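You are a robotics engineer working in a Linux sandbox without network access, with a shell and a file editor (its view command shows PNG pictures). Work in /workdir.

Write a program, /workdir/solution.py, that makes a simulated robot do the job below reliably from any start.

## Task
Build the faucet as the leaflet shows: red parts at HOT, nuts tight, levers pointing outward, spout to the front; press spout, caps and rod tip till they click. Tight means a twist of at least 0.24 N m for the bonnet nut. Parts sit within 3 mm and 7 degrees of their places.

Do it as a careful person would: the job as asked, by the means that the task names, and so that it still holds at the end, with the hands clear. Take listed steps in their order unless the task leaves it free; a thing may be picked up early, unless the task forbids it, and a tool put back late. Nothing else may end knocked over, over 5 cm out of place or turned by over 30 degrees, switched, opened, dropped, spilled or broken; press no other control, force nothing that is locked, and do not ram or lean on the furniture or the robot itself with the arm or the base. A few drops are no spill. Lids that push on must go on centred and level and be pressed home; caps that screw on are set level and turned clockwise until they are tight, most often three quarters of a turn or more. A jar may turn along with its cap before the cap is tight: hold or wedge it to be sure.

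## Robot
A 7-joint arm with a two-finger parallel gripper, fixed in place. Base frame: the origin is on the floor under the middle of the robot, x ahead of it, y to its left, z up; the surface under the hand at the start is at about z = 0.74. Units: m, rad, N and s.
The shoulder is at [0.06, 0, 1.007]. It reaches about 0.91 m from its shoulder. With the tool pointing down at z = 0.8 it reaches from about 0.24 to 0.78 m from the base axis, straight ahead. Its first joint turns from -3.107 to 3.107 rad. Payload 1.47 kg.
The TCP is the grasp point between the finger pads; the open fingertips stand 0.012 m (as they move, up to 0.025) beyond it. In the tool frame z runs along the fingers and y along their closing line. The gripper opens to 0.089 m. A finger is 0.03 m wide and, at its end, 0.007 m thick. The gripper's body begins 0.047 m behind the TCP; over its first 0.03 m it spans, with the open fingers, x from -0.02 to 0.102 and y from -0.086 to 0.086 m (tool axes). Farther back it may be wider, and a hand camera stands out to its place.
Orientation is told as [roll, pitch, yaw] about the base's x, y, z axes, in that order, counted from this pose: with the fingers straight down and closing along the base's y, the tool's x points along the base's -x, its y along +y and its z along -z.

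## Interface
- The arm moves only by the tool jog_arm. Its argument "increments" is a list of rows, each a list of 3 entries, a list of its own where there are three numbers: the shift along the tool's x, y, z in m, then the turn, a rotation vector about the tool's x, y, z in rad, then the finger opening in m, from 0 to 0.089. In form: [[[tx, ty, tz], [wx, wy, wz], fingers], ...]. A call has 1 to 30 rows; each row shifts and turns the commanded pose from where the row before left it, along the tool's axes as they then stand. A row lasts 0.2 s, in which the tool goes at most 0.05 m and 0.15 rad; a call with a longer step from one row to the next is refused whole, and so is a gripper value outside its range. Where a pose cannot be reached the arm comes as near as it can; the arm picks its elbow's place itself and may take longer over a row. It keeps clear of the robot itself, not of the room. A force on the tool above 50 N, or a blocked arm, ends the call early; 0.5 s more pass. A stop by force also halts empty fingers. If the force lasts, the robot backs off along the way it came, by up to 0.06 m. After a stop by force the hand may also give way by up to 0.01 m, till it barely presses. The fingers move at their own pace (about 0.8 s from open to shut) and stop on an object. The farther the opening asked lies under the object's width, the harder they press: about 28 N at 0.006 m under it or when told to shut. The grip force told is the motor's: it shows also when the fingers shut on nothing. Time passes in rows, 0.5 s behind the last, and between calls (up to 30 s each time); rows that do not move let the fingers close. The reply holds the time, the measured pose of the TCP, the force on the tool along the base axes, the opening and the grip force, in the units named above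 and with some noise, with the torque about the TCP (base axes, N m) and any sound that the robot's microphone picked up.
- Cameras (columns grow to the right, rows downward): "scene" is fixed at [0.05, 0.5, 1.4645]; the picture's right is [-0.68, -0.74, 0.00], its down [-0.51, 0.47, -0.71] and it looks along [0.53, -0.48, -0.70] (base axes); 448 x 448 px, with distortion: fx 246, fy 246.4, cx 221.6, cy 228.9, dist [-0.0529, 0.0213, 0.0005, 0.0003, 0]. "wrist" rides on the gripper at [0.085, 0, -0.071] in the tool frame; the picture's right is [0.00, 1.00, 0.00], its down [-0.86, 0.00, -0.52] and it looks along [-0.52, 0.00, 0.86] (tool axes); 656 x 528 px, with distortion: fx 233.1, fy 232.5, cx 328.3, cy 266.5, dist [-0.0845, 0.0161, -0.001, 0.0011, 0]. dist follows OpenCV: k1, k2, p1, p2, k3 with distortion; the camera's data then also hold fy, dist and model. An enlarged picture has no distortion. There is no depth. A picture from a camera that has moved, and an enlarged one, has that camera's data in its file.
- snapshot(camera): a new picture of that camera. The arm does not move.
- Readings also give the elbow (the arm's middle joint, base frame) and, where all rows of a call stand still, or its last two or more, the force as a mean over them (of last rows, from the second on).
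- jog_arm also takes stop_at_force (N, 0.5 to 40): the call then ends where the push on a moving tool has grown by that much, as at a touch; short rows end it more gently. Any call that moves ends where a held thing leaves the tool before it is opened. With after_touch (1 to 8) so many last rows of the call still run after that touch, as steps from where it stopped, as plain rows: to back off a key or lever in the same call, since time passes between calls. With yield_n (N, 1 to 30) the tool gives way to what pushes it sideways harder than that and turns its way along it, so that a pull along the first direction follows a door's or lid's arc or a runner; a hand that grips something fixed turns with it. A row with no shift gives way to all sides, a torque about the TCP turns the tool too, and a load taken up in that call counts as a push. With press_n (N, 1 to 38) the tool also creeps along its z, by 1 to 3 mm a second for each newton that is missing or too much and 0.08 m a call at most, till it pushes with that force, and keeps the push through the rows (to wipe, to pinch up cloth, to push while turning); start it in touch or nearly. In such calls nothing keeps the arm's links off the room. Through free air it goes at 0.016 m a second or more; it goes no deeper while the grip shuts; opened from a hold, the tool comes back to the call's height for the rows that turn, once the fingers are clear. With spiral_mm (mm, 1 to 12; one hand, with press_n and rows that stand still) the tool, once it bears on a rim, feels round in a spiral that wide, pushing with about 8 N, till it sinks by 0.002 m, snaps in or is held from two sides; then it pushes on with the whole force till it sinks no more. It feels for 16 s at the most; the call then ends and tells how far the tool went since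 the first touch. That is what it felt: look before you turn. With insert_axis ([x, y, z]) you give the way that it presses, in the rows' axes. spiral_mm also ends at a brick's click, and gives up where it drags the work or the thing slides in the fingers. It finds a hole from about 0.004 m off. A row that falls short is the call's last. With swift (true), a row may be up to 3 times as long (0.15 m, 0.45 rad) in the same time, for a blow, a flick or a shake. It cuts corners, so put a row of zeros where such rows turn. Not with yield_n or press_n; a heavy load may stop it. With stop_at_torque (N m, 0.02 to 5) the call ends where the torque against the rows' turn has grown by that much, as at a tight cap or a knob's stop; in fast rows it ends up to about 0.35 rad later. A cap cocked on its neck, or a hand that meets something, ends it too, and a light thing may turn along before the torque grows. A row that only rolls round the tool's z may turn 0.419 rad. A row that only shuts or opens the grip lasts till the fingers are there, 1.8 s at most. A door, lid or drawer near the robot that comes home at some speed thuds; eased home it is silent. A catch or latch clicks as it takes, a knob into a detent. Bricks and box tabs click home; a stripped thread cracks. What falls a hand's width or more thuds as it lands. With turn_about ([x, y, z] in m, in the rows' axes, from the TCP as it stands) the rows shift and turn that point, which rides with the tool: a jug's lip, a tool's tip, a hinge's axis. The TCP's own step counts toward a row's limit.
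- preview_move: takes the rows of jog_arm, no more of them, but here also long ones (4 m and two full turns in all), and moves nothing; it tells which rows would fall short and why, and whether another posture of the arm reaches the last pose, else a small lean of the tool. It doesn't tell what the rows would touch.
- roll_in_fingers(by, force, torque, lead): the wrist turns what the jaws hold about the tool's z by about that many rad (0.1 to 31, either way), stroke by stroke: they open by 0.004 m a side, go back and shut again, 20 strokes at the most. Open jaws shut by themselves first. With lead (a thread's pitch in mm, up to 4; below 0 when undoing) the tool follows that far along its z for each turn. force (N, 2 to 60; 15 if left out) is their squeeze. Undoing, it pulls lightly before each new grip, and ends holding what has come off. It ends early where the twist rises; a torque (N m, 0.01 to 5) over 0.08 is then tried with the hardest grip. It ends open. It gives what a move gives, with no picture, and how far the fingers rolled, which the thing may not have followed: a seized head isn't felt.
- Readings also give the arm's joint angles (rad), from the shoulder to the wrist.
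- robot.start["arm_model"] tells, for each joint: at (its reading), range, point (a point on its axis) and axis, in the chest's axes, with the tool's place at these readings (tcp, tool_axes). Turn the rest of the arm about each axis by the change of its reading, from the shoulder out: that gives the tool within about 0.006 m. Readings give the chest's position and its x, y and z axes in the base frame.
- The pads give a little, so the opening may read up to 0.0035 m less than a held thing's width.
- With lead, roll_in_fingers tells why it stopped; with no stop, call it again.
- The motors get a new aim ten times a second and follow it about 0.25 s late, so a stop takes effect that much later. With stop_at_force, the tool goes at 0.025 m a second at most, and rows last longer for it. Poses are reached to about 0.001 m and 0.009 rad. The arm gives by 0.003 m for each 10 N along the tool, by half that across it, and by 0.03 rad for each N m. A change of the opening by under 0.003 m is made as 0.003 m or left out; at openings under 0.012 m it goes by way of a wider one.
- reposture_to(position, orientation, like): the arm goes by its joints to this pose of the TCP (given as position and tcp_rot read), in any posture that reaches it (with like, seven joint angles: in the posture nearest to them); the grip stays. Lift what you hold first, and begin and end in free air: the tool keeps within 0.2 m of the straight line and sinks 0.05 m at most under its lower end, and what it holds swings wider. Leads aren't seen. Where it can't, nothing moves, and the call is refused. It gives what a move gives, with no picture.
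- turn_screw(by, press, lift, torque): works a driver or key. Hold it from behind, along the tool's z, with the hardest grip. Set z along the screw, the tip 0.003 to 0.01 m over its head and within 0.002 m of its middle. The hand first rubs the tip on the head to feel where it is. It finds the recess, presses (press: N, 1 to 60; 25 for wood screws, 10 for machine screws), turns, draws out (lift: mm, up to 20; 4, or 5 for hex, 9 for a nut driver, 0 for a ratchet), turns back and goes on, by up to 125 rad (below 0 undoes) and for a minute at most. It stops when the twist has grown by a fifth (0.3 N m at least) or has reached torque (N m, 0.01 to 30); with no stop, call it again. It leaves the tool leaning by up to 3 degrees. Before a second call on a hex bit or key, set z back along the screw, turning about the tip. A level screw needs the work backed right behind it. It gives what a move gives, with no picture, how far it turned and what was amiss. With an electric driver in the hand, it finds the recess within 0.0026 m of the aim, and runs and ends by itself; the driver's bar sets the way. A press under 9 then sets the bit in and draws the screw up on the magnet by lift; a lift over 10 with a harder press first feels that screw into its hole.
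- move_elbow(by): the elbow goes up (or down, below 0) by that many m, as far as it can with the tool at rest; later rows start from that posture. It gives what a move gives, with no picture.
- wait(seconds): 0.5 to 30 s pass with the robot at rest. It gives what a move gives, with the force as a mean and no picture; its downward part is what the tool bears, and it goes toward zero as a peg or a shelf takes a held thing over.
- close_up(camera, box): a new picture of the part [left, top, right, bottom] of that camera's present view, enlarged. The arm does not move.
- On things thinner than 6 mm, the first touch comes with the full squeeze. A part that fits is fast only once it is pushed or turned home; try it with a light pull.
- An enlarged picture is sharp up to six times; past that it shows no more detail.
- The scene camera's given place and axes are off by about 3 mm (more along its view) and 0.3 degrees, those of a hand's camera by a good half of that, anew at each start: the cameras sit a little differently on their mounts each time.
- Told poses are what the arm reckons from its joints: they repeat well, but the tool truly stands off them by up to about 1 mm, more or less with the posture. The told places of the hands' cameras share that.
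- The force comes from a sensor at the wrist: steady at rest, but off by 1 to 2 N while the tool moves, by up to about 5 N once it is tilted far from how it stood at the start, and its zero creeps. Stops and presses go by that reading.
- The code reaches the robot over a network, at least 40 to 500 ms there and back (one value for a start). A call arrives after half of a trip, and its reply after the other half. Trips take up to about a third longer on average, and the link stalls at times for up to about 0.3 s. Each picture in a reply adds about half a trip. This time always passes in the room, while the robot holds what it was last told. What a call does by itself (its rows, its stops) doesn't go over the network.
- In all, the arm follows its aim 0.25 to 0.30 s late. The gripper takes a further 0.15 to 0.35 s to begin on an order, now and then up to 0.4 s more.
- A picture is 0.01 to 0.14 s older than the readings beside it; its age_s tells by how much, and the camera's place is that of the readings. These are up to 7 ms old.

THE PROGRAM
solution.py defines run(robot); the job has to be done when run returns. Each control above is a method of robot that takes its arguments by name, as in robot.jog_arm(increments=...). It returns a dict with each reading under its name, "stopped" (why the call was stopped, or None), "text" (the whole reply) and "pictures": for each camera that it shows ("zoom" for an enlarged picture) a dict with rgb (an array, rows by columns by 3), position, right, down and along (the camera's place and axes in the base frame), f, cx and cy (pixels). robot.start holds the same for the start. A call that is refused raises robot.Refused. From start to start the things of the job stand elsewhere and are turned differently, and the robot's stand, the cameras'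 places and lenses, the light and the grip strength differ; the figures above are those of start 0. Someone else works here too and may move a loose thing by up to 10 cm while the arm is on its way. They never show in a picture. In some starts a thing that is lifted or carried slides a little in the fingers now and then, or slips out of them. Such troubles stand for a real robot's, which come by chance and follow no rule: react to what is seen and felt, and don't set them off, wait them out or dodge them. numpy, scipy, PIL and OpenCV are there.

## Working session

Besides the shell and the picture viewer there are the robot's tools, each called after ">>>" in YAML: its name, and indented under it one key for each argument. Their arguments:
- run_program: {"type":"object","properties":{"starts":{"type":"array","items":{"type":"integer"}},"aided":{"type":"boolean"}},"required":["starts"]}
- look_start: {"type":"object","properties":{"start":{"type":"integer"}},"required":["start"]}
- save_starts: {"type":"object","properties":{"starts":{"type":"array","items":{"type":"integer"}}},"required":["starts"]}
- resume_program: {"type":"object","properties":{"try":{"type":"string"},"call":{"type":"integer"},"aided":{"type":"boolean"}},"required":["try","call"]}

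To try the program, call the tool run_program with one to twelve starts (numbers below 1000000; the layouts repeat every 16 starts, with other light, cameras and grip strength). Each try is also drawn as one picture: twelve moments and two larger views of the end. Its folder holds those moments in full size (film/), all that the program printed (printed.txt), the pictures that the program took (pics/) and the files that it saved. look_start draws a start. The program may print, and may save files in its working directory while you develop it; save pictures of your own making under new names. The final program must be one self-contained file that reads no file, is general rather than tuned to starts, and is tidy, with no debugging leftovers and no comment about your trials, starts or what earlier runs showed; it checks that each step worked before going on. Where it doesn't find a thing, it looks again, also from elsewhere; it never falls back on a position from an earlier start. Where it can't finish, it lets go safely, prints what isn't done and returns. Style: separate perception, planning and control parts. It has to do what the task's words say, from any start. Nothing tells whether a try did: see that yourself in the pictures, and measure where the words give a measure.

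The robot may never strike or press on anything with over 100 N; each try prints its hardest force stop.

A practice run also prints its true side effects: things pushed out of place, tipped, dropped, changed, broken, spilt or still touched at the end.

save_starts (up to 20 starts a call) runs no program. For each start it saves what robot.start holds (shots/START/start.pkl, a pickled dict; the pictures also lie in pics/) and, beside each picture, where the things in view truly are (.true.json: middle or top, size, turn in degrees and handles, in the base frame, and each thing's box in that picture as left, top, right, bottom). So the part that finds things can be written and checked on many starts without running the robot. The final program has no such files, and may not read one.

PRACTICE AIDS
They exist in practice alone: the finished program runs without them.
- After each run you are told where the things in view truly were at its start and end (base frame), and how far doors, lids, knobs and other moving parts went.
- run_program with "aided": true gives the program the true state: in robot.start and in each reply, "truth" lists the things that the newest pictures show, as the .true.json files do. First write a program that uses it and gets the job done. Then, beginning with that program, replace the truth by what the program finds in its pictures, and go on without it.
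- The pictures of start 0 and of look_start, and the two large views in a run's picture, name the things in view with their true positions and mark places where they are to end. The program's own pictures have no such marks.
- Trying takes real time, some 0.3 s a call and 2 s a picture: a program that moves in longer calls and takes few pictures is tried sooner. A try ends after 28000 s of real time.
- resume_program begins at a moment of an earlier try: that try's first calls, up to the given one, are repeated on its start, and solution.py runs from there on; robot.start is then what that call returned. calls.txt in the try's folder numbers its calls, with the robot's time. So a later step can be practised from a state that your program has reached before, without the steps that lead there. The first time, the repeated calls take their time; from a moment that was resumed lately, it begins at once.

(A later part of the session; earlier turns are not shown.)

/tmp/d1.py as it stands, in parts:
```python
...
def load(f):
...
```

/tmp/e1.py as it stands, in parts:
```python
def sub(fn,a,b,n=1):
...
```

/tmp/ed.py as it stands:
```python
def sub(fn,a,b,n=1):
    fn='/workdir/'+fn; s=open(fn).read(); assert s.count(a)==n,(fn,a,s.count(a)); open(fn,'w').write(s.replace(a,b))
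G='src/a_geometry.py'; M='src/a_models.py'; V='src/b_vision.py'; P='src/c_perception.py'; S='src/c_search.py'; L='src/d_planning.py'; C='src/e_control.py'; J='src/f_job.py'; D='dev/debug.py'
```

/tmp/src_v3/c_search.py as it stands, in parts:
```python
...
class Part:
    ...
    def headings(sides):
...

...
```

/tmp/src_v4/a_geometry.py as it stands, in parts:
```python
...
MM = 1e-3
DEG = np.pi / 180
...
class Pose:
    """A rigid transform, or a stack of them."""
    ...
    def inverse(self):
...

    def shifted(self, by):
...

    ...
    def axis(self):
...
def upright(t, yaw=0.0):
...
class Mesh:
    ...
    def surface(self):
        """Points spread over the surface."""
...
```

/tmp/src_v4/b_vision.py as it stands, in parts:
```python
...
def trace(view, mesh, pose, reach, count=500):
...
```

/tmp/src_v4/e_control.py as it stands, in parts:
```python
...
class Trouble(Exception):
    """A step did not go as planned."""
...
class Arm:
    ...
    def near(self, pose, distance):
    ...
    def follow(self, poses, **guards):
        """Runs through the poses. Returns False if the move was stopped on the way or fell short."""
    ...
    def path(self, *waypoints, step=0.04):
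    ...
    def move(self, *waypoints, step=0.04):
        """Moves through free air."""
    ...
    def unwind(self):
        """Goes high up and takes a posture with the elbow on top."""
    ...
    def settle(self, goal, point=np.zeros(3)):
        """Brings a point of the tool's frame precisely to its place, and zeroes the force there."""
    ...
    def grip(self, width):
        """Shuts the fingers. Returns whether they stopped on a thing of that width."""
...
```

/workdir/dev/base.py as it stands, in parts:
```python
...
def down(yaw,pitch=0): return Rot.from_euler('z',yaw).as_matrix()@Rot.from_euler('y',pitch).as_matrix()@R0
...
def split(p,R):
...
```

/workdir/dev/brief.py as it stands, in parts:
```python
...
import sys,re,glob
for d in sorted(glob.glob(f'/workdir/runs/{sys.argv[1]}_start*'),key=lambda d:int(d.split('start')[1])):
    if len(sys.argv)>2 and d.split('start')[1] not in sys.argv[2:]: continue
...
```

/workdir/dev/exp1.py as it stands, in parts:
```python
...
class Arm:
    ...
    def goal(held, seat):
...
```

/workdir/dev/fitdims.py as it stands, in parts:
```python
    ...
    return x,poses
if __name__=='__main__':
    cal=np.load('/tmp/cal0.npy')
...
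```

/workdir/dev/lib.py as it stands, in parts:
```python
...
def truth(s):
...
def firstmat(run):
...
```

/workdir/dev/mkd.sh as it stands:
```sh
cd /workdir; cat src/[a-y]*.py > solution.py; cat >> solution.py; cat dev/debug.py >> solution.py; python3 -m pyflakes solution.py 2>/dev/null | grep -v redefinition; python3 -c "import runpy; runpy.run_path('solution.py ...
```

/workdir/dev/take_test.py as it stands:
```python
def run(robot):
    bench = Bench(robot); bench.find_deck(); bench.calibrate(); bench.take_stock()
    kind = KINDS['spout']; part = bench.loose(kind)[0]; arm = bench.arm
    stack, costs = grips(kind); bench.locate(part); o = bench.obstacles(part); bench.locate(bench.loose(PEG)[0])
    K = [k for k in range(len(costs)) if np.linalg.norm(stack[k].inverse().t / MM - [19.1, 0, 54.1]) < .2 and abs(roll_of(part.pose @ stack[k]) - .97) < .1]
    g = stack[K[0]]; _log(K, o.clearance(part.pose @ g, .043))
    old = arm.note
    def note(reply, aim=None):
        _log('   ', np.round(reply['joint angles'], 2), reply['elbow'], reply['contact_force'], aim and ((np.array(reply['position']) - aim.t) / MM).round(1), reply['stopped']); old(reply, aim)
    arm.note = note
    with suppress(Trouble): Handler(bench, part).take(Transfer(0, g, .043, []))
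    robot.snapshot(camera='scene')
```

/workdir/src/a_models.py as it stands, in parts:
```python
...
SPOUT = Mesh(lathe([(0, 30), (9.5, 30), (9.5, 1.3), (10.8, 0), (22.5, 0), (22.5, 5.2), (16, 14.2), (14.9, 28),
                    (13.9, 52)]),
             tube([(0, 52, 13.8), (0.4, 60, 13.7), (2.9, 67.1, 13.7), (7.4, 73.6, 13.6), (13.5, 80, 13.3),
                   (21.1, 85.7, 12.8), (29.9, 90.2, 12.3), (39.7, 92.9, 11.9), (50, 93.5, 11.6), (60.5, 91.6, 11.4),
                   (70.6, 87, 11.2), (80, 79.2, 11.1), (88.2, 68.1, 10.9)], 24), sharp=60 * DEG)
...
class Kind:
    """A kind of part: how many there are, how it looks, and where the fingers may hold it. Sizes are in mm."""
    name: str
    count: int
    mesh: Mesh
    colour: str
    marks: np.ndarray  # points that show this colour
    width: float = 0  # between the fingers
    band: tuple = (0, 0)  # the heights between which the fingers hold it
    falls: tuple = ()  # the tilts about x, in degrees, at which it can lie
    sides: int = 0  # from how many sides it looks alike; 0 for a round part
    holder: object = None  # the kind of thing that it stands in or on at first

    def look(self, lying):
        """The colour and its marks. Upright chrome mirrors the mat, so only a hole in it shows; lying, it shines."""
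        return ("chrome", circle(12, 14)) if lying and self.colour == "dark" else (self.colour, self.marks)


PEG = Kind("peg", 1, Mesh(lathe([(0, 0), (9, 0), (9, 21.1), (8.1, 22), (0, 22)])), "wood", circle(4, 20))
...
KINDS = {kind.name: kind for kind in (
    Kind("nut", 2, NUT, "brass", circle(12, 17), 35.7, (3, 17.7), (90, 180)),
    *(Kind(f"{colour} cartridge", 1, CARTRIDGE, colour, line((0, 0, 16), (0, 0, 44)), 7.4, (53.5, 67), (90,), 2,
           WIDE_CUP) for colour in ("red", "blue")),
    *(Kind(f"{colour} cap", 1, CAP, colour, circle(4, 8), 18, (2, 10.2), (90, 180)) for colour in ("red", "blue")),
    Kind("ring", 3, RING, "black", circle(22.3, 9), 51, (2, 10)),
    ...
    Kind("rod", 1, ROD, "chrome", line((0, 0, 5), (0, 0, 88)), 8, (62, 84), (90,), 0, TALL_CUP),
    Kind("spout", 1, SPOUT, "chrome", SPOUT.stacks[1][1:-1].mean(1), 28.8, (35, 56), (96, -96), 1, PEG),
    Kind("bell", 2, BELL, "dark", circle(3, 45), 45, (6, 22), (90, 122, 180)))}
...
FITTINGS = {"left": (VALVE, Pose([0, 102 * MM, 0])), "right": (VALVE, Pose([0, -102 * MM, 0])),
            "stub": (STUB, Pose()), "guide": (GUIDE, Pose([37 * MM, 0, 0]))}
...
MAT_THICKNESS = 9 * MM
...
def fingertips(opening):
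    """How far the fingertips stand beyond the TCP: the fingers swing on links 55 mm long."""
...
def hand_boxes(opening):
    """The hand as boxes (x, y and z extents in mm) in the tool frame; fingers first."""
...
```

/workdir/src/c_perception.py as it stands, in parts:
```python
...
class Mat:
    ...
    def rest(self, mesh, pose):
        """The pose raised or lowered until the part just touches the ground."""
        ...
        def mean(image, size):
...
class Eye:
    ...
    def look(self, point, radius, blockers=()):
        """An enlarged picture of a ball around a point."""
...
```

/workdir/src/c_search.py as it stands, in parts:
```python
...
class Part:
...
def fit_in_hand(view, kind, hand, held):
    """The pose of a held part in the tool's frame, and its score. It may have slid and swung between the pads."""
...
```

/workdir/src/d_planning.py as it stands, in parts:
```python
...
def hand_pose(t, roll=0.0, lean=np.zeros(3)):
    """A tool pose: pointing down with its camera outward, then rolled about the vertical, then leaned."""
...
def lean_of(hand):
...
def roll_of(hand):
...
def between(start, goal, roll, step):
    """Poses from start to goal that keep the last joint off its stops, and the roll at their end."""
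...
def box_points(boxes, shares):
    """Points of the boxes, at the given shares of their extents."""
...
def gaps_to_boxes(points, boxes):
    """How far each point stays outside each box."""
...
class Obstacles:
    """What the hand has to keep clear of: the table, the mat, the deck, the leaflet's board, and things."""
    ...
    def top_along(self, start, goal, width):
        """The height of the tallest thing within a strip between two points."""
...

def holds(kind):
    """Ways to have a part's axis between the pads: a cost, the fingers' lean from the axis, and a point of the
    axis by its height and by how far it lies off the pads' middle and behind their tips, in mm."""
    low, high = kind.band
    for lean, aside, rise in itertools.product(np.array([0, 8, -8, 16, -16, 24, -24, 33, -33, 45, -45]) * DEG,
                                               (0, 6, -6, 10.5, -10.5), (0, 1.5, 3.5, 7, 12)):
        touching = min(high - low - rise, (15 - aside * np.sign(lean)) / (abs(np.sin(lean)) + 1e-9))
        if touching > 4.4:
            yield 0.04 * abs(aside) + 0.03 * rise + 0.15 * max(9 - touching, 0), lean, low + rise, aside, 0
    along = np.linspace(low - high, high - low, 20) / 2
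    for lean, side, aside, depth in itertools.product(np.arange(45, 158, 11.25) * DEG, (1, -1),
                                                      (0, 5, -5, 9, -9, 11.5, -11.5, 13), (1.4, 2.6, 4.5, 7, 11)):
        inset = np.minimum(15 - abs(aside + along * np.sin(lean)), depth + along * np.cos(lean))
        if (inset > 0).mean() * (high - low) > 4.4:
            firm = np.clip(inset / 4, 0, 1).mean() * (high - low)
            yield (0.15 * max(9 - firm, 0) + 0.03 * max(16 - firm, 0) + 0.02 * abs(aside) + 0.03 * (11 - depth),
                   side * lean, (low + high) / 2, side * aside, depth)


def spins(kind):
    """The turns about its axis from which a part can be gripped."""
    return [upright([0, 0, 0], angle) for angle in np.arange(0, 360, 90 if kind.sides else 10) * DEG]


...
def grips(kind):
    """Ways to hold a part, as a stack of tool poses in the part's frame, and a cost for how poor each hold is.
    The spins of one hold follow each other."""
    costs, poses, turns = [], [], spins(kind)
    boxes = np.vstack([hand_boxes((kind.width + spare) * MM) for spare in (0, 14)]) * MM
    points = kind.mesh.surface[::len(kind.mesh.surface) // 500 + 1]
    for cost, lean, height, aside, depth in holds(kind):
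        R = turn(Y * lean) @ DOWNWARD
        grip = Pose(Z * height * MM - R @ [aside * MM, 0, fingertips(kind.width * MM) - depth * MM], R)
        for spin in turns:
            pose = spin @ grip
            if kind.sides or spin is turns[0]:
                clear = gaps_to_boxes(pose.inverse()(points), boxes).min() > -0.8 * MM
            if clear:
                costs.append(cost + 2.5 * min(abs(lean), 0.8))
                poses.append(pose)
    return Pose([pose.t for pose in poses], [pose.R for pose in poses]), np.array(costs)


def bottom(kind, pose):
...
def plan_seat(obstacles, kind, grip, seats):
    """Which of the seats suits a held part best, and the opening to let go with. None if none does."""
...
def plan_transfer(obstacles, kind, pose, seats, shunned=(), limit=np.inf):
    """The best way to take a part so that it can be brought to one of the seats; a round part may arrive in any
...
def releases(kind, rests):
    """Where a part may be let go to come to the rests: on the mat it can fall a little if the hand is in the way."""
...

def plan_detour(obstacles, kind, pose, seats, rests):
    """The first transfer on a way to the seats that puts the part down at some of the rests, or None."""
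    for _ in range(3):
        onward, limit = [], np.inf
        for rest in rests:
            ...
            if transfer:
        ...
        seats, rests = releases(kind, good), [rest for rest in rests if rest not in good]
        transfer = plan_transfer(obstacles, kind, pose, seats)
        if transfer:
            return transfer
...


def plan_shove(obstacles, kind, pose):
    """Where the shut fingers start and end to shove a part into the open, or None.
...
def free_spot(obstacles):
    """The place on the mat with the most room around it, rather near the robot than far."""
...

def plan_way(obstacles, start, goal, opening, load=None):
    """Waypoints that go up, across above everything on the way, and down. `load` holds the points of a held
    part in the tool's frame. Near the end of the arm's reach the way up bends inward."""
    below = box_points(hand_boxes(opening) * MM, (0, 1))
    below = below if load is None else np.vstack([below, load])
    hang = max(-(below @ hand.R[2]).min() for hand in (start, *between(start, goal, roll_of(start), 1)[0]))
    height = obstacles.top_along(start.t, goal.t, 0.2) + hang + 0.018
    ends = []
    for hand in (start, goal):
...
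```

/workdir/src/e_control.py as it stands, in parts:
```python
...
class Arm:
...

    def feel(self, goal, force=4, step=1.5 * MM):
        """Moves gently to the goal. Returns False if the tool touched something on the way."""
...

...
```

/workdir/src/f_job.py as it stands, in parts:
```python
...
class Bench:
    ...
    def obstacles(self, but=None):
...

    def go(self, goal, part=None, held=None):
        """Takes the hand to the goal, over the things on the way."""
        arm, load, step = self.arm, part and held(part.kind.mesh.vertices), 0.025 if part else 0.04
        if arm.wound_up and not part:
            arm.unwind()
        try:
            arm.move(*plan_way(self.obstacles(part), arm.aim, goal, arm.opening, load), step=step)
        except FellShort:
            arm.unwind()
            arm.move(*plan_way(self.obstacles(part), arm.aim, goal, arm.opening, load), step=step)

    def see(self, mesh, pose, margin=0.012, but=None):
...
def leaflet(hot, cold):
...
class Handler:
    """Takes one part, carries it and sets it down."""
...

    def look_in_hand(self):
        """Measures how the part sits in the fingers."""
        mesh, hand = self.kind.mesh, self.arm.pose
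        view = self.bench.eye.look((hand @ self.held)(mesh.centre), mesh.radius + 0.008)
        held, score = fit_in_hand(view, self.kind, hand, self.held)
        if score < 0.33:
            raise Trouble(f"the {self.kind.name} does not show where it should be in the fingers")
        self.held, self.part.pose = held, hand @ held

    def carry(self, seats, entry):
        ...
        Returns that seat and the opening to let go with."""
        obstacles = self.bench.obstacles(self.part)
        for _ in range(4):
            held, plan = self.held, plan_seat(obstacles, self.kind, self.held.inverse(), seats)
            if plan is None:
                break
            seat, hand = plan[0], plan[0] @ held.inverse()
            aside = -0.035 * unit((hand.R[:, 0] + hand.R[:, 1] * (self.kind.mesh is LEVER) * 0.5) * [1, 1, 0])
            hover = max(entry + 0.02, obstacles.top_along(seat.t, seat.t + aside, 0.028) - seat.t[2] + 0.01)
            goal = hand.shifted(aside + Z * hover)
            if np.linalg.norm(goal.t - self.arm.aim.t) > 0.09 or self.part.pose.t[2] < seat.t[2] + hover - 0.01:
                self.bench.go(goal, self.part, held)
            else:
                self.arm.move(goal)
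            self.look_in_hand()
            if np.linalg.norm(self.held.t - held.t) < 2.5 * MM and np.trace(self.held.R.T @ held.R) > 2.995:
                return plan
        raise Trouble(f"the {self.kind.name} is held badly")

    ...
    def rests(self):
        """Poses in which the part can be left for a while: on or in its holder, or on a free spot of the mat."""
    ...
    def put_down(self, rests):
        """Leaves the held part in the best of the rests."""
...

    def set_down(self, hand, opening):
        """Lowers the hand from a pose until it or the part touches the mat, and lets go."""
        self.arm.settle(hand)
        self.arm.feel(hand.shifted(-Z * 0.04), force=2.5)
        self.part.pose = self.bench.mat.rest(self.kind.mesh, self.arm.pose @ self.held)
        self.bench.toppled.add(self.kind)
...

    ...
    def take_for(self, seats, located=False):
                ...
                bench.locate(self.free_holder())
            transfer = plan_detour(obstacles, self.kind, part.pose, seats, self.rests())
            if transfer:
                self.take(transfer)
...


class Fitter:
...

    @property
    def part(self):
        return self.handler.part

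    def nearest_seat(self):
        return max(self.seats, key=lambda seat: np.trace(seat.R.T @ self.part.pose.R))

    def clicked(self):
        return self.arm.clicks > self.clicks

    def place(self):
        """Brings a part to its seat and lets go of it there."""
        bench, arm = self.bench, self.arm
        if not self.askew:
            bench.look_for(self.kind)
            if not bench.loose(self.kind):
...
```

```bash
cd /workdir && rm -rf /tmp/src_v5 && cp -r src /tmp/src_v5 && cat /tmp/ed.py - > /tmp/e1.py <<'EOF'
sub(M,'''    holder: object = None  # the kind of thing that it stands in or on at first
''','''    holder: object = None  # the kind of thing that it stands in or on at first
    heavy: bool = False  # it swings between the pads unless they span its whole band
''')
sub(M,'(96, -96), 1, PEG)','(96, -96), 1, PEG, True)')
sub(L,'''def spins(kind):''','''def spans_band(kind, lean, height, aside, depth):
    """Whether the pads cover a part's band in a hold, and little of the thicker foot under it."""
    (low, high), along = kind.band, np.arange(-40, 40, 0.5)
    covered = height + along[inset(along, lean, aside, depth) >= 0]
    return low - 5.5 < covered.min() < low + 3.5 and covered.max() >= high


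def spins(kind):''')
sub(L,'''def holds(kind):''','''def inset(along, lean, aside, depth):
    """How far points along a part's axis lie inside the pads' edges, in mm."""
    return np.minimum(15 - abs(aside + along * np.sin(lean)), depth + along * np.cos(lean))


def holds(kind):''')
sub(L,'''        inset = np.minimum(15 - abs(aside + along * np.sin(lean)), depth + along * np.cos(lean))
        if (inset > 0).mean() * (high - low) > 4.4:
            firm = np.clip(inset / 4, 0, 1).mean() * (high - low)
''','''        inside = inset(along, lean, aside, depth)
        if (inside > 0).mean() * (high - low) > 4.4:
            firm = np.clip(inside / 4, 0, 1).mean() * (high - low)
''')
sub(L,'''    points = kind.mesh.surface[::len(kind.mesh.surface) // 500 + 1]
    for cost, lean, height, aside, depth in holds(kind):
''','''    boxes[:, ::2] += np.array([-2.5, 2.5]) * MM * kind.heavy
    points = kind.mesh.surface[::1 if kind.heavy else len(kind.mesh.surface) // 500 + 1]
    for cost, lean, height, aside, depth in holds(kind):
        if kind.heavy and not spans_band(kind, lean, height, aside, depth):
            continue
''')
sub(L,'def plan_detour(obstacles, kind, pose, seats, rests):','def plan_detour(obstacles, kind, pose, seats, rests, shunned):')
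sub(L,'''        transfer = plan_transfer(obstacles, kind, pose, seats)
''','''        transfer = plan_transfer(obstacles, kind, pose, seats, shunned)
''')
sub(J,'seats, self.rests())\n','seats, self.rests(), bench.shunned)\n')
EOF
python3 /tmp/e1.py && cat > /tmp/g2.py <<'EOF'
exec(open('/workdir/dev/lib.py').read())
k=KINDS['spout']; t0=time.time(); stack,costs=grips(k); print(len(costs),time.time()-t0)
for i in np.argsort(costs):
    g=stack[i]; p=g.inverse()(SPOUT.surface)
    G=gaps_to_boxes(p[SPOUT.surface[:,2]>.062],hand_boxes(.0428)*MM)
    G2=gaps_to_boxes(p[SPOUT.surface[:,2]<.028],hand_boxes(.0288)*MM)
    nose=(g.R.T@X).round(1)
    print(round(costs[i],2),(g.inverse().t/MM).round(1),'lean',round(np.arccos(-g.axis[2])/DEG),'nose',nose,round(G.min()/MM,1),round(G2.min()/MM,1))
EOF
python3 /tmp/g2.py | awk 'NR==1||NR%2==0' | head -120
```

```text
289 3.9490809440612793
0.0 [ 0.   0.  59.7] lean 0 nose [-1.  0.  0.] 5.6 7.9
0.04 [ 0.   0.  61.2] lean 0 nose [-1.  0.  0.] 6.9 9.4
0.24 [ 6.   0.  59.7] lean 0 nose [-1.  0.  0.] 4.0 7.9
0.24 [-6.   0.  59.7] lean 0 nose [-1.  0.  0.] 7.2 7.9
0.28 [ 6.   0.  61.2] lean 0 nose [ 1. -0.  0.] 4.3 9.4
0.28 [ 6.   0.  61.2] lean 0 nose [-1.  0.  0.] 5.5 9.4
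0.35 [-4.9  0.  59.4] lean 8 nose [ 1.  -0.   0.1] 7.8 7.1
0.39 [ 5.1  0.  60.9] lean 8 nose [-1.   0.   0.1] 7.8 8.3
0.39 [-5.1  0.  60.9] lean 8 nose [-1.   0.  -0.1] 1.9 8.3
0.42 [10.5  0.  59.7] lean 0 nose [ 1. -0.  0.] 2.3 7.9
0.42 [-10.5   0.   59.7] lean 0 nose [-1.  0.  0.] 7.8 7.9
0.46 [-10.5   0.   61.2] lean 0 nose [ 1. -0.  0.] 4.3 9.4
0.46 [-10.5   0.   61.2] lean 0 nose [-1.  0.  0.] 7.8 9.4
0.59 [-10.9   0.   59.4] lean 8 nose [-1.   0.  -0.1] 2.6 7.1
0.59 [-1.1  0.  59.4] lean 8 nose [-1.   0.   0.1] 7.8 7.1
0.63 [-0.9  0.  60.9] lean 8 nose [-1.   0.   0.1] 7.8 8.3
0.63 [-11.1  -0.   60.9] lean 8 nose [ 1.  -0.   0.1] 7.8 8.3
0.63 [-11.1   0.   60.9] lean 8 nose [-1.   0.  -0.1] 3.5 8.3
0.7 [ 9.6  0.  58.4] lean 16 nose [-1.   0.   0.3] 7.8 6.2
0.74 [10.1  0.  59.8] lean 16 nose [-1.   0.   0.3] 7.8 7.3
0.77 [-5.6  0.  59.4] lean 8 nose [-1.   0.   0.1] 7.8 7.1
0.77 [-15.4   0.   59.4] lean 8 nose [-1.   0.  -0.1] 3.6 7.1
0.81 [ 5.4  0.  60.9] lean 8 nose [ 1.  -0.   0.1] 7.8 8.3
0.81 [-15.6   0.   60.9] lean 8 nose [-1.   0.  -0.1] 5.1 8.3
0.81 [-5.4  0.  60.9] lean 8 nose [-1.   0.   0.1] 7.8 8.3
0.94 [-15.6   0.   58.4] lean 16 nose [ 1.  -0.   0.3] 7.8 6.2
0.94 [ 3.6  0.  58.4] lean 16 nose [-1.   0.   0.3] 7.8 6.2
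0.98 [16.1  0.  59.8] lean 16 nose [-1.   0.   0.3] 7.8 7.3
0.98 [ 4.1  0.  59.8] lean 16 nose [-1.   0.   0.3] 7.8 7.3
1.05 [14.2  0.  56.7] lean 24 nose [-0.9  0.   0.4] 7.8 4.6
1.09 [14.8  0.  58.1] lean 24 nose [-0.9  0.   0.4] 7.8 5.6
1.12 [20.1  0.  58.4] lean 16 nose [-1.   0.   0.3] 7.8 6.3
1.16 [20.6  0.  59.8] lean 16 nose [-1.   0.   0.3] 7.8 7.3
1.29 [-20.2   0.   56.7] lean 24 nose [ 0.9 -0.   0.4] 7.8 4.9
1.29 [ 8.2  0.  56.7] lean 24 nose [-0.9  0.   0.4] 7.8 4.6
1.33 [20.8  0.  58.1] lean 24 nose [-0.9  0.   0.4] 7.8 6.1
1.33 [ 8.8  0.  58.1] lean 24 nose [-0.9  0.   0.4] 7.8 5.6
1.44 [19.1  0.  54.1] lean 33 nose [-0.8  0.   0.5] 7.8 2.9
1.47 [-24.7   0.   56.7] lean 24 nose [ 0.9 -0.   0.4] 7.8 5.7
1.48 [19.9  0.  55.3] lean 33 nose [-0.8  0.   0.5] 7.8 4.1
1.51 [25.3  0.  58.1] lean 24 nose [-0.9  0.   0.4] 7.8 6.5
1.68 [25.1  0.  54.1] lean 33 nose [-0.8  0.   0.5] 7.8 3.9
1.72 [25.9  0.  55.3] lean 33 nose [-0.8  0.   0.5] 7.8 5.1
1.86 [29.6  0.  54.1] lean 33 nose [-0.8  0.   0.5] 7.8 5.4
1.9 [30.4  0.  55.3] lean 33 nose [-0.8  0.   0.5] 7.8 5.9
1.96 [-24.7   0.   49.5] lean 45 nose [0. 1. 0.] 3.6 1.5
1.96 [24.7  0.  49.5] lean 45 nose [-0. -1.  0.] 3.6 1.5
1.96 [-32.2   0.   45.9] lean 45 nose [ 0.7 -0.   0.7] 7.8 1.8
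2.0 [-45.5   0.   13.7] lean 90 nose [0. 1. 0.] 4.6 4.9
2.0 [44.6  0.   4.9] lean 101 nose [0.2 0.  1. ] 7.8 3.0
2.0 [44.6  0.   4.9] lean 101 nose [-0.2 -0.  -1. ] 7.0 3.0
2.0 [-44.6   0.   22.6] lean 79 nose [0. 1. 0.] 3.9 3.0
2.0 [45.5  0.  13.7] lean 90 nose [ 0.  1. -0.] 4.6 4.9
2.0 [-45.5   0.   13.7] lean 90 nose [-0. -1. -0.] 4.6 4.9
2.0 [44.6  0.  22.6] lean 79 nose [-0.2  0.   1. ] 7.8 3.0
2.01 [-25.8   0.   50.5] lean 45 nose [ 0.7 -0.   0.7] 7.8 2.4
2.06 [27.2  0.  45.9] lean 45 nose [-0.7  0.   0.7] 7.8 0.4
2.06 [-37.2   0.   45.9] lean 45 nose [ 0.7 -0.   0.7] 7.8 4.2
2.08 [32.2  0.  49.9] lean 45 nose [-0.7  0.   0.7] 7.8 3.4
2.1 [50.5  0.  13.7] lean 90 nose [-0.  0.  1.] 7.8 8.4
2.1 [-49.6   0.    4.9] lean 101 nose [-0.2 -0.   1. ] 7.8 7.0
2.1 [49.6  0.  22.6] lean 79 nose [-0.2  0.   1. ] 7.8 7.0
2.1 [-47.    0.   -3.7] lean 112 nose [-0.4 -0.   0.9] 7.8 4.6
2.1 [47.   0.  31.1] lean 68 nose [-0.4  0.   0.9] 7.8 5.6
2.1 [47.   0.  -3.7] lean 112 nose [-0.4 -0.  -0.9] 7.8 4.6
2.1 [ 42.8   0.  -11.5] lean 124 nose [0.6 0.  0.8] 7.8 2.5
2.1 [ 37.2   0.  -18.4] lean 135 nose [-0.7 -0.  -0.7] 7.8 0.4
2.1 [-37.2   0.  -18.4] lean 135 nose [ 0.7  0.  -0.7] 7.8 0.4
2.1 [47.   0.  -3.7] lean 112 nose [0.4 0.  0.9] 7.8 4.6
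2.1 [-50.5   0.   13.7] lean 90 nose [ 0. -0.  1.] 7.8 8.4
2.12 [44.6  0.   8.9] lean 101 nose [-0.2 -0.  -1. ] 7.8 3.0
2.12 [-44.6   0.   26.6] lean 79 nose [ 0.2 -0.   1. ] 7.8 3.7
2.12 [-45.5   0.   17.7] lean 90 nose [0. 1. 0.] 4.6 4.9
2.12 [45.5  0.  17.7] lean 90 nose [ 0.  1. -0.] 4.6 4.9
2.12 [-45.5   0.   17.7] lean 90 nose [-0. -1. -0.] 4.6 4.9
2.12 [-44.6   0.    8.9] lean 101 nose [-0.2 -0.   1. ] 7.8 3.0
2.12 [-37.8   0.   43. ] lean 56 nose [ 0.6 -0.   0.8] 7.8 3.3
2.12 [44.6  0.  26.6] lean 79 nose [-0. -1.  0.] 3.9 3.7
2.15 [-41.2   0.   45.9] lean 45 nose [ 0.7 -0.   0.7] 7.8 5.4
2.18 [ 34.3  -0.  -24.1] lean 146 nose [ 0. -1.  0.] 4.3 0.4
2.18 [-34.3   0.  -24.1] lean 146 nose [-0.8 -0.   0.6] 7.8 0.4
2.18 [ 34.3   0.  -24.1] lean 146 nose [0.8 0.  0.6] 7.8 0.4
2.18 [37.2  0.  49.9] lean 45 nose [-0.7  0.   0.7] 7.8 5.2
2.18 [-37.2   0.   49.9] lean 45 nose [ 0.7 -0.   0.7] 7.8 5.2
2.19 [ 41.2   0.  -18.4] lean 135 nose [-0.7 -0.  -0.7] 7.8 2.7
2.19 [ 41.2   0.  -18.4] lean 135 nose [0.7 0.  0.7] 7.8 2.7
2.19 [45.5  0.  20.2] lean 90 nose [ 0.  1. -0.] 4.6 4.9
2.19 [44.6  0.  29.1] lean 79 nose [-0.2  0.   1. ] 7.8 4.2
2.19 [45.5  0.  20.2] lean 90 nose [-0.  0.  1.] 7.8 4.9
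2.19 [-44.6   0.   11.4] lean 101 nose [ 0.2  0.  -1. ] 2.1 3.0
2.19 [-45.5   0.   20.2] lean 90 nose [ 0. -0.  1.] 7.8 4.9
2.19 [-42.    0.   37.6] lean 68 nose [ 0.4 -0.   0.9] 7.8 4.2
2.19 [44.6  0.  11.4] lean 101 nose [0.2 0.  1. ] 7.8 3.0
2.19 [-44.6   0.   29.1] lean 79 nose [ 0.2 -0.   1. ] 7.8 4.2
2.19 [44.6  0.  11.4] lean 101 nose [-0.  1. -0.] 4.0 3.0
2.19 [-44.6   0.   11.4] lean 101 nose [-0.  1.  0.] 3.9 3.0
2.2 [-30.7   0.   49.5] lean 45 nose [ 0.7 -0.   0.7] 7.8 2.8
2.22 [32.8  0.  43. ] lean 56 nose [-0.6  0.   0.8] 7.8 0.4
2.22 [-49.6   0.    8.9] lean 101 nose [ 0.2  0.  -1. ] 3.4 7.0
2.22 [42.8  0.  43. ] lean 56 nose [-0.6  0.   0.8] 7.8 4.9
2.22 [-42.8   0.   43. ] lean 56 nose [ 0.6 -0.   0.8] 7.8 4.9
2.22 [-32.8   0.   43. ] lean 56 nose [0. 1. 0.] 4.3 0.4
2.22 [-47.    0.   35.1] lean 68 nose [ 0.4 -0.   0.9] 7.8 5.6
2.22 [32.8  0.  43. ] lean 56 nose [-0. -1.  0.] 4.3 0.4
2.22 [50.5  0.  17.7] lean 90 nose [-0.  0.  1.] 7.8 8.4
2.22 [-42.8   0.   -7.5] lean 124 nose [-0.6 -0.   0.8] 7.8 2.5
2.22 [47.   0.   0.3] lean 112 nose [-0.4 -0.  -0.9] 7.8 4.6
2.22 [-49.6   0.   26.6] lean 79 nose [ 0.2 -0.   1. ] 7.8 7.0
2.22 [49.6  0.   8.9] lean 101 nose [-0.2 -0.  -1. ] 5.9 7.0
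2.23 [-37.8   0.   45.5] lean 56 nose [ 0.6 -0.   0.8] 7.8 3.8
2.25 [31.8  0.  50.5] lean 45 nose [-0.7  0.   0.7] 7.8 3.9
2.27 [41.2  0.  49.9] lean 45 nose [-0.7  0.   0.7] 7.8 6.5
2.3 [-49.6   0.   29.1] lean 79 nose [ 0.2 -0.   1. ] 7.8 7.0
2.3 [-50.5   0.   20.2] lean 90 nose [ 0. -0.  1.] 7.8 8.4
2.3 [49.6  0.  11.4] lean 101 nose [-0.2 -0.  -1. ] 5.9 7.0
2.3 [47.   0.  37.6] lean 68 nose [-0.4  0.   0.9] 7.8 5.9
2.3 [-49.6   0.   11.4] lean 101 nose [-0.2 -0.   1. ] 7.8 7.0
2.32 [45.5  0.  22.1] lean 90 nose [-0.  0.  1.] 7.8 4.9
2.32 [-45.5   0.   22.1] lean 90 nose [0. 1. 0.] 4.6 4.9
```

```bash
cd /workdir && cat > /tmp/p3.py <<'EOF'
exec(open('/workdir/dev/lib.py').read())
class B: pass
def plan(kind,pose,mat,peg,extra=()):
    deck=mat.deck; steps=leaflet('left','right'); step=next(s for s in steps if s.kind==kind.name)
    fx=[(me,deck@p) for me,p in FITTINGS.values()]
    seated=[(KINDS[s.kind].mesh,deck@FITTINGS[s.fitting][1]@upright([0,0,s.height*MM],s.headings[0]*DEG)) for s in steps[:steps.index(step)]]
    nearest = deck @ Pose([0.118, 0, -MAT_THICKNESS]); boards=[nearest @ Pose([0, aside, 0]) for aside in (-0.12, 0.12)]
    o=Obstacles(mat,deck,boards,fx+seated+[(PEG.mesh,peg)]+list(extra))
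    seats=[deck@FITTINGS[step.fitting][1]@upright([0,0,step.height*MM],h*DEG) for h in step.headings]
    H=Handler.__new__(Handler); H.kind=kind; H.part=None; H.bench=B(); H.bench.obstacles=lambda p:o
    holder=Part(PEG,peg); H.free_holder=lambda:holder
    out=[]
    for _ in range(4):
        t0=time.time(); t=plan_transfer(o,kind,pose,seats); direct=t is not None
        if not t: t=plan_detour(o,kind,pose,seats,H.rests(),())
        if not t: out.append(f'NONE shove={bool(plan_shove(o,kind,pose))} {time.time()-t0:.0f}s'); break
        seat,_=plan_seat(o,kind,t.grip,t.seats); L=lambda p:round(np.linalg.norm(lean_of(p@t.grip))/DEG)
        out.append(f"{'SEAT' if direct else 'rest%d+%d'%(seat.tilt/DEG,round((bottom(kind,seat)-deck.t[2])/MM))} c={t.cost:.1f} {(t.grip.inverse().t/MM).round().astype(int)} lean {L(pose)}>{L(seat)} {time.time()-t0:.0f}s")
        if direct: break
        pose=mat.rest(kind.mesh,seat); pose=upright(pose.t,pose.yaw) if pose.tilt<.1 else pose
    return out
def scene(run):
    mat=firstmat(run); best_=None
    for f in sorted(glob.glob(run+'/o*_locate.pkl')):
        d=pickle.load(open(f,'rb'))
        if d['kind']=='spout':
            p=Pose(*d['pose']); T=[t for t in d['truth'] or [] if t['name']=='spout']
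            if T and np.linalg.norm(p(SPOUT.centre)-T[0]['centre'])<.01: return mat,p
    return mat,None
if __name__=='__main__':
  for run in ['030_start5','030_start6','030_start7','030_start9','030_start12','031_start22','031_start28','031_start16','031_start20','031_start27','031_start29','031_start30'][int(sys.argv[1])::2]:
    mat,p=scene('/workdir/runs/'+run); s=int(run.split('start')[1])
    T=[t for t in truth(s) if 'peg' in t['name'] or 'stand' in t['name']]
    peg=upright([*(T[0]['centre'][:2] if T else p.t[:2]),mat.deck.t[2]]) 
    print(run,bool(T),round(p.tilt/DEG),(mat.deck.inverse()(peg.t)/MM).round(),' | '.join(plan(KINDS['spout'],p,mat,peg)),flush=True)
EOF
python3 -c "
exec(open('/workdir/dev/lib.py').read())
print(sorted({t['name'] for t in truth(5)}))"; grep -h "spot \[('peg'" runs/030_start*/log.txt | head
```

```text
['black base ring', 'blue cartridge', 'blue index cap', 'bonnet nut', 'brass rod tip', 'chrome bell cover', 'drain lift rod', 'faucet lever', 'faucet spout', 'red cartridge', 'red index cap']
[51|142] spot [('peg', 0.97, [-80, -340])] missing []
[48|104] spot [('peg', 1.01, [-80, -340])] missing []
[52|115] spot [('peg', 0.98, [-81, -340])] missing []
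[52|121] spot [('peg', 1.05, [-79, -340])] missing []
[56|129] spot [('peg', 0.92, [-78, -341])] missing []
```

```bash
cd /workdir && sed -i "s/t\['name'\]=='spout'/'spout' in t['name']/; s/peg=upright(\[\*(T\[0\].*/peg=mat.deck@Pose([-.08,-.34,0]) if p.tilt>.5 else upright([*p.t[:2],mat.deck.t[2]])/" /tmp/p3.py && (python3 /tmp/p3.py 0 > /tmp/o0 & python3 /tmp/p3.py 1 > /tmp/o1; wait; cat /tmp/o0 /tmp/o1)
```

```text
030_start5 False 96 [ -80. -340.    0.] rest0+0 c=4.0 [25  0 49] lean 51>45 7s | SEAT c=0.0 [ 0  0 60] lean 0>0 0s
030_start7 False 96 [ -80. -340.    0.] rest0+0 c=4.3 [-37   0  38] lean 29>67 4s | SEAT c=0.2 [ 0  0 60] lean 0>0 0s
030_start12 False 96 [ -80. -340.    0.] rest0+0 c=4.1 [25  0 49] lean 51>45 2s | SEAT c=0.0 [ 0  0 60] lean 0>0 0s
031_start28 False 96 [ -80. -340.    0.] rest0+0 c=4.1 [25  0 49] lean 51>45 2s | SEAT c=0.0 [ 0  0 60] lean 0>0 0s
031_start20 False 2 [ -80. -340.   -0.] SEAT c=0.1 [ 0  0 60] lean 2>0 0s
031_start29 False 2 [ -81. -340.    0.] SEAT c=0.1 [ 0  0 60] lean 2>0 0s
030_start6 False 96 [ -80. -340.   -0.] rest0+0 c=4.8 [-37   0  38] lean 29>67 8s | SEAT c=0.2 [ 0  0 60] lean 0>0 0s
030_start9 False 96 [ -80. -340.    0.] rest0+0 c=4.6 [-37   0  38] lean 29>67 3s | SEAT c=0.1 [ 0  0 60] lean 0>0 0s
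031_start22 False 96 [ -80. -340.    0.] rest0+0 c=4.8 [-37   0  38] lean 28>67 3s | SEAT c=0.2 [ 0  0 60] lean 0>0 0s
031_start16 False 2 [ -79. -340.   -0.] SEAT c=0.1 [ 0  0 60] lean 2>0 0s
031_start27 False 2 [ -80. -340.   -0.] SEAT c=0.1 [ 0  0 60] lean 2>0 0s
031_start30 False 2 [ -80. -340.   -0.] SEAT c=0.1 [ 0  0 60] lean 2>0 0s
```

```bash
cd /workdir && cat /tmp/ed.py - > /tmp/e1.py <<'EOF'
sub(L,'''def plan_way(obstacles, start, goal, opening, load=None):
    """Waypoints that go up, across above everything on the way, and down. `load` holds the points of a held
    part in the tool's frame. Near the end of the arm's reach the way up bends inward."""
    below = box_points(hand_boxes(opening) * MM, (0, 1))
    below = below if load is None else np.vstack([below, load])
    hang = max(-(below @ hand.R[2]).min() for hand in (start, *between(start, goal, roll_of(start), 1)[0]))
    height = obstacles.top_along(start.t, goal.t, 0.2) + hang + 0.018
''','''def plan_way(obstacles, start, goal, opening, sweep):
    """Waypoints that go up, across above everything on the way, and down. `sweep` tells how far below the TCP
    a held part could hang. Near the end of the arm's reach the way up bends inward."""
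    below = box_points(hand_boxes(opening) * MM, (0, 1))
    hang = max(-(below @ hand.R[2]).min() for hand in (start, *between(start, goal, roll_of(start), 1)[0]))
    height = obstacles.top_along(start.t, goal.t, 0.2) + max(hang, sweep) + 0.018
''')
sub(C,'''    def feel(self, goal''','''    def lower(self, goal):
        """Moves a load through air that should be free. Returns False if it met something."""
        return self.follow(self.path(goal, step=5 * MM), stop_at_force=6)

    def feel(self, goal''')
sub(J,'''    def go(self, goal, part=None, held=None):
        """Takes the hand to the goal, over the things on the way."""
        arm, load, step = self.arm, part and held(part.kind.mesh.vertices), 0.025 if part else 0.04
        if arm.wound_up and not part:
            arm.unwind()
        try:
            arm.move(*plan_way(self.obstacles(part), arm.aim, goal, arm.opening, load), step=step)
        except FellShort:
            arm.unwind()
            arm.move(*plan_way(self.obstacles(part), arm.aim, goal, arm.opening, load), step=step)
''','''    def go(self, goal, part=None, sweep=0.0):
        """Takes the hand to the goal, over the things on the way. With a part it stays high above the goal."""
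        def travel():
            way = plan_way(self.obstacles(part), arm.aim, goal, arm.opening, sweep)
            arm.move(*way[:2] if part else way, step=0.025 if part else 0.04)

        arm = self.arm
        if arm.wound_up and not part:
            arm.unwind()
        try:
            travel()
        except FellShort:
            if part and arm.reply["stopped"]:
                raise
            arm.unwind()
            travel()
''')
sub(J,'''    def look_in_hand(self):
        """Measures how the part sits in the fingers."""
        mesh, hand = self.kind.mesh, self.arm.pose
        view = self.bench.eye.look((hand @ self.held)(mesh.centre), mesh.radius + 0.008)
        held, score = fit_in_hand(view, self.kind, hand, self.held)
        if score < 0.33:
            raise Trouble(f"the {self.kind.name} does not show where it should be in the fingers")
        self.held, self.part.pose = held, hand @ held
''','''    @property
    def sweep(self):
        """How far below the TCP the part would reach if it swung between the pads."""
        return np.linalg.norm(self.held(self.kind.mesh.vertices), axis=1).max()

    def stayed_put(self):
        """Measures how the part sits in the fingers. Returns whether that is about as it was."""
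        mesh, hand, before = self.kind.mesh, self.arm.pose, self.held
        view = self.bench.eye.look((hand @ before)(mesh.centre), mesh.radius + 0.008)
        held, score = fit_in_hand(view, self.kind, hand, before)
        if score < 0.33:
            raise Trouble(f"the {self.kind.name} does not show where it should be in the fingers")
        self.held, self.part.pose = held, hand @ held
        return np.linalg.norm(held.t - before.t) < 2.5 * MM and np.trace(held.R.T @ before.R) > 2.995
''')
sub(J,'''        obstacles = self.bench.obstacles(self.part)
        for _ in range(4):
            held, plan = self.held, plan_seat(obstacles, self.kind, self.held.inverse(), seats)
            if plan is None:
                break
            seat, hand = plan[0], plan[0] @ held.inverse()
''','''        arm, obstacles = self.arm, self.bench.obstacles(self.part)
        for _ in range(5):
            plan = plan_seat(obstacles, self.kind, self.held.inverse(), seats)
            if plan is None:
                break
            seat, hand = plan[0], plan[0] @ self.held.inverse()
''')
sub(J,'''            if np.linalg.norm(goal.t - self.arm.aim.t) > 0.09 or self.part.pose.t[2] < seat.t[2] + hover - 0.01:
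                self.bench.go(goal, self.part, held)
            else:
                self.arm.move(goal)
            self.look_in_hand()
            if np.linalg.norm(self.held.t - held.t) < 2.5 * MM and np.trace(self.held.R.T @ held.R) > 2.995:
                return plan
''','''            if not arm.near(goal, 0.05) or self.part.pose.t[2] < seat.t[2] + hover - 0.01:
                self.bench.go(goal, self.part, self.sweep)
                if self.kind.heavy and not self.stayed_put():
                    continue
            arrived = arm.lower(goal)
            if self.stayed_put() and arrived:
                return plan
''')
sub(J,'''    def set_down(self, hand, opening):
        """Lowers the hand from a pose until it or the part touches the mat, and lets go."""
        self.arm.settle(hand)
        self.arm.feel(hand.shifted(-Z * 0.04), force=2.5)
''','''    def set_down(self, hand, opening):
        """Lowers the hand from a pose until it or the part touches the mat, and lets go."""
        self.arm.settle(hand)
        self.arm.feel(hand.shifted(Z * (self.bench.deck.t[2] - hand.t[2])), force=2.5)
''')
sub(J,'''        with suppress(Trouble):
            self.put_down(releases(self.kind, self.rests()))
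        if arm.holding:
            hang = max(self.held(self.kind.mesh.vertices)[:, 2].max(), fingertips(arm.width))
            hand = hand_pose(free_spot(bench.obstacles(self.part)) + Z * (hang + 0.02))
            bench.go(hand, self.part, self.held)
            self.set_down(hand, arm.width + 12 * MM)
''','''        with suppress(Trouble):
            self.stayed_put()
            self.put_down(releases(self.kind, self.rests()))
        if arm.holding:
            hand = hand_pose(free_spot(bench.obstacles(self.part)) + Z * (self.sweep + 0.03))
            bench.go(hand, self.part, self.sweep)
            self.set_down(hand, arm.width + 12 * MM)
''')
EOF
python3 /tmp/e1.py && grep -n "look_in_hand" -r src dev; sh dev/mkd.sh </dev/null
```

```text
dev/grip_test.py:24:            h.look_in_hand(); arm.rise(0.05)
dev/grip_test.py:28:                h.look_in_hand()
```

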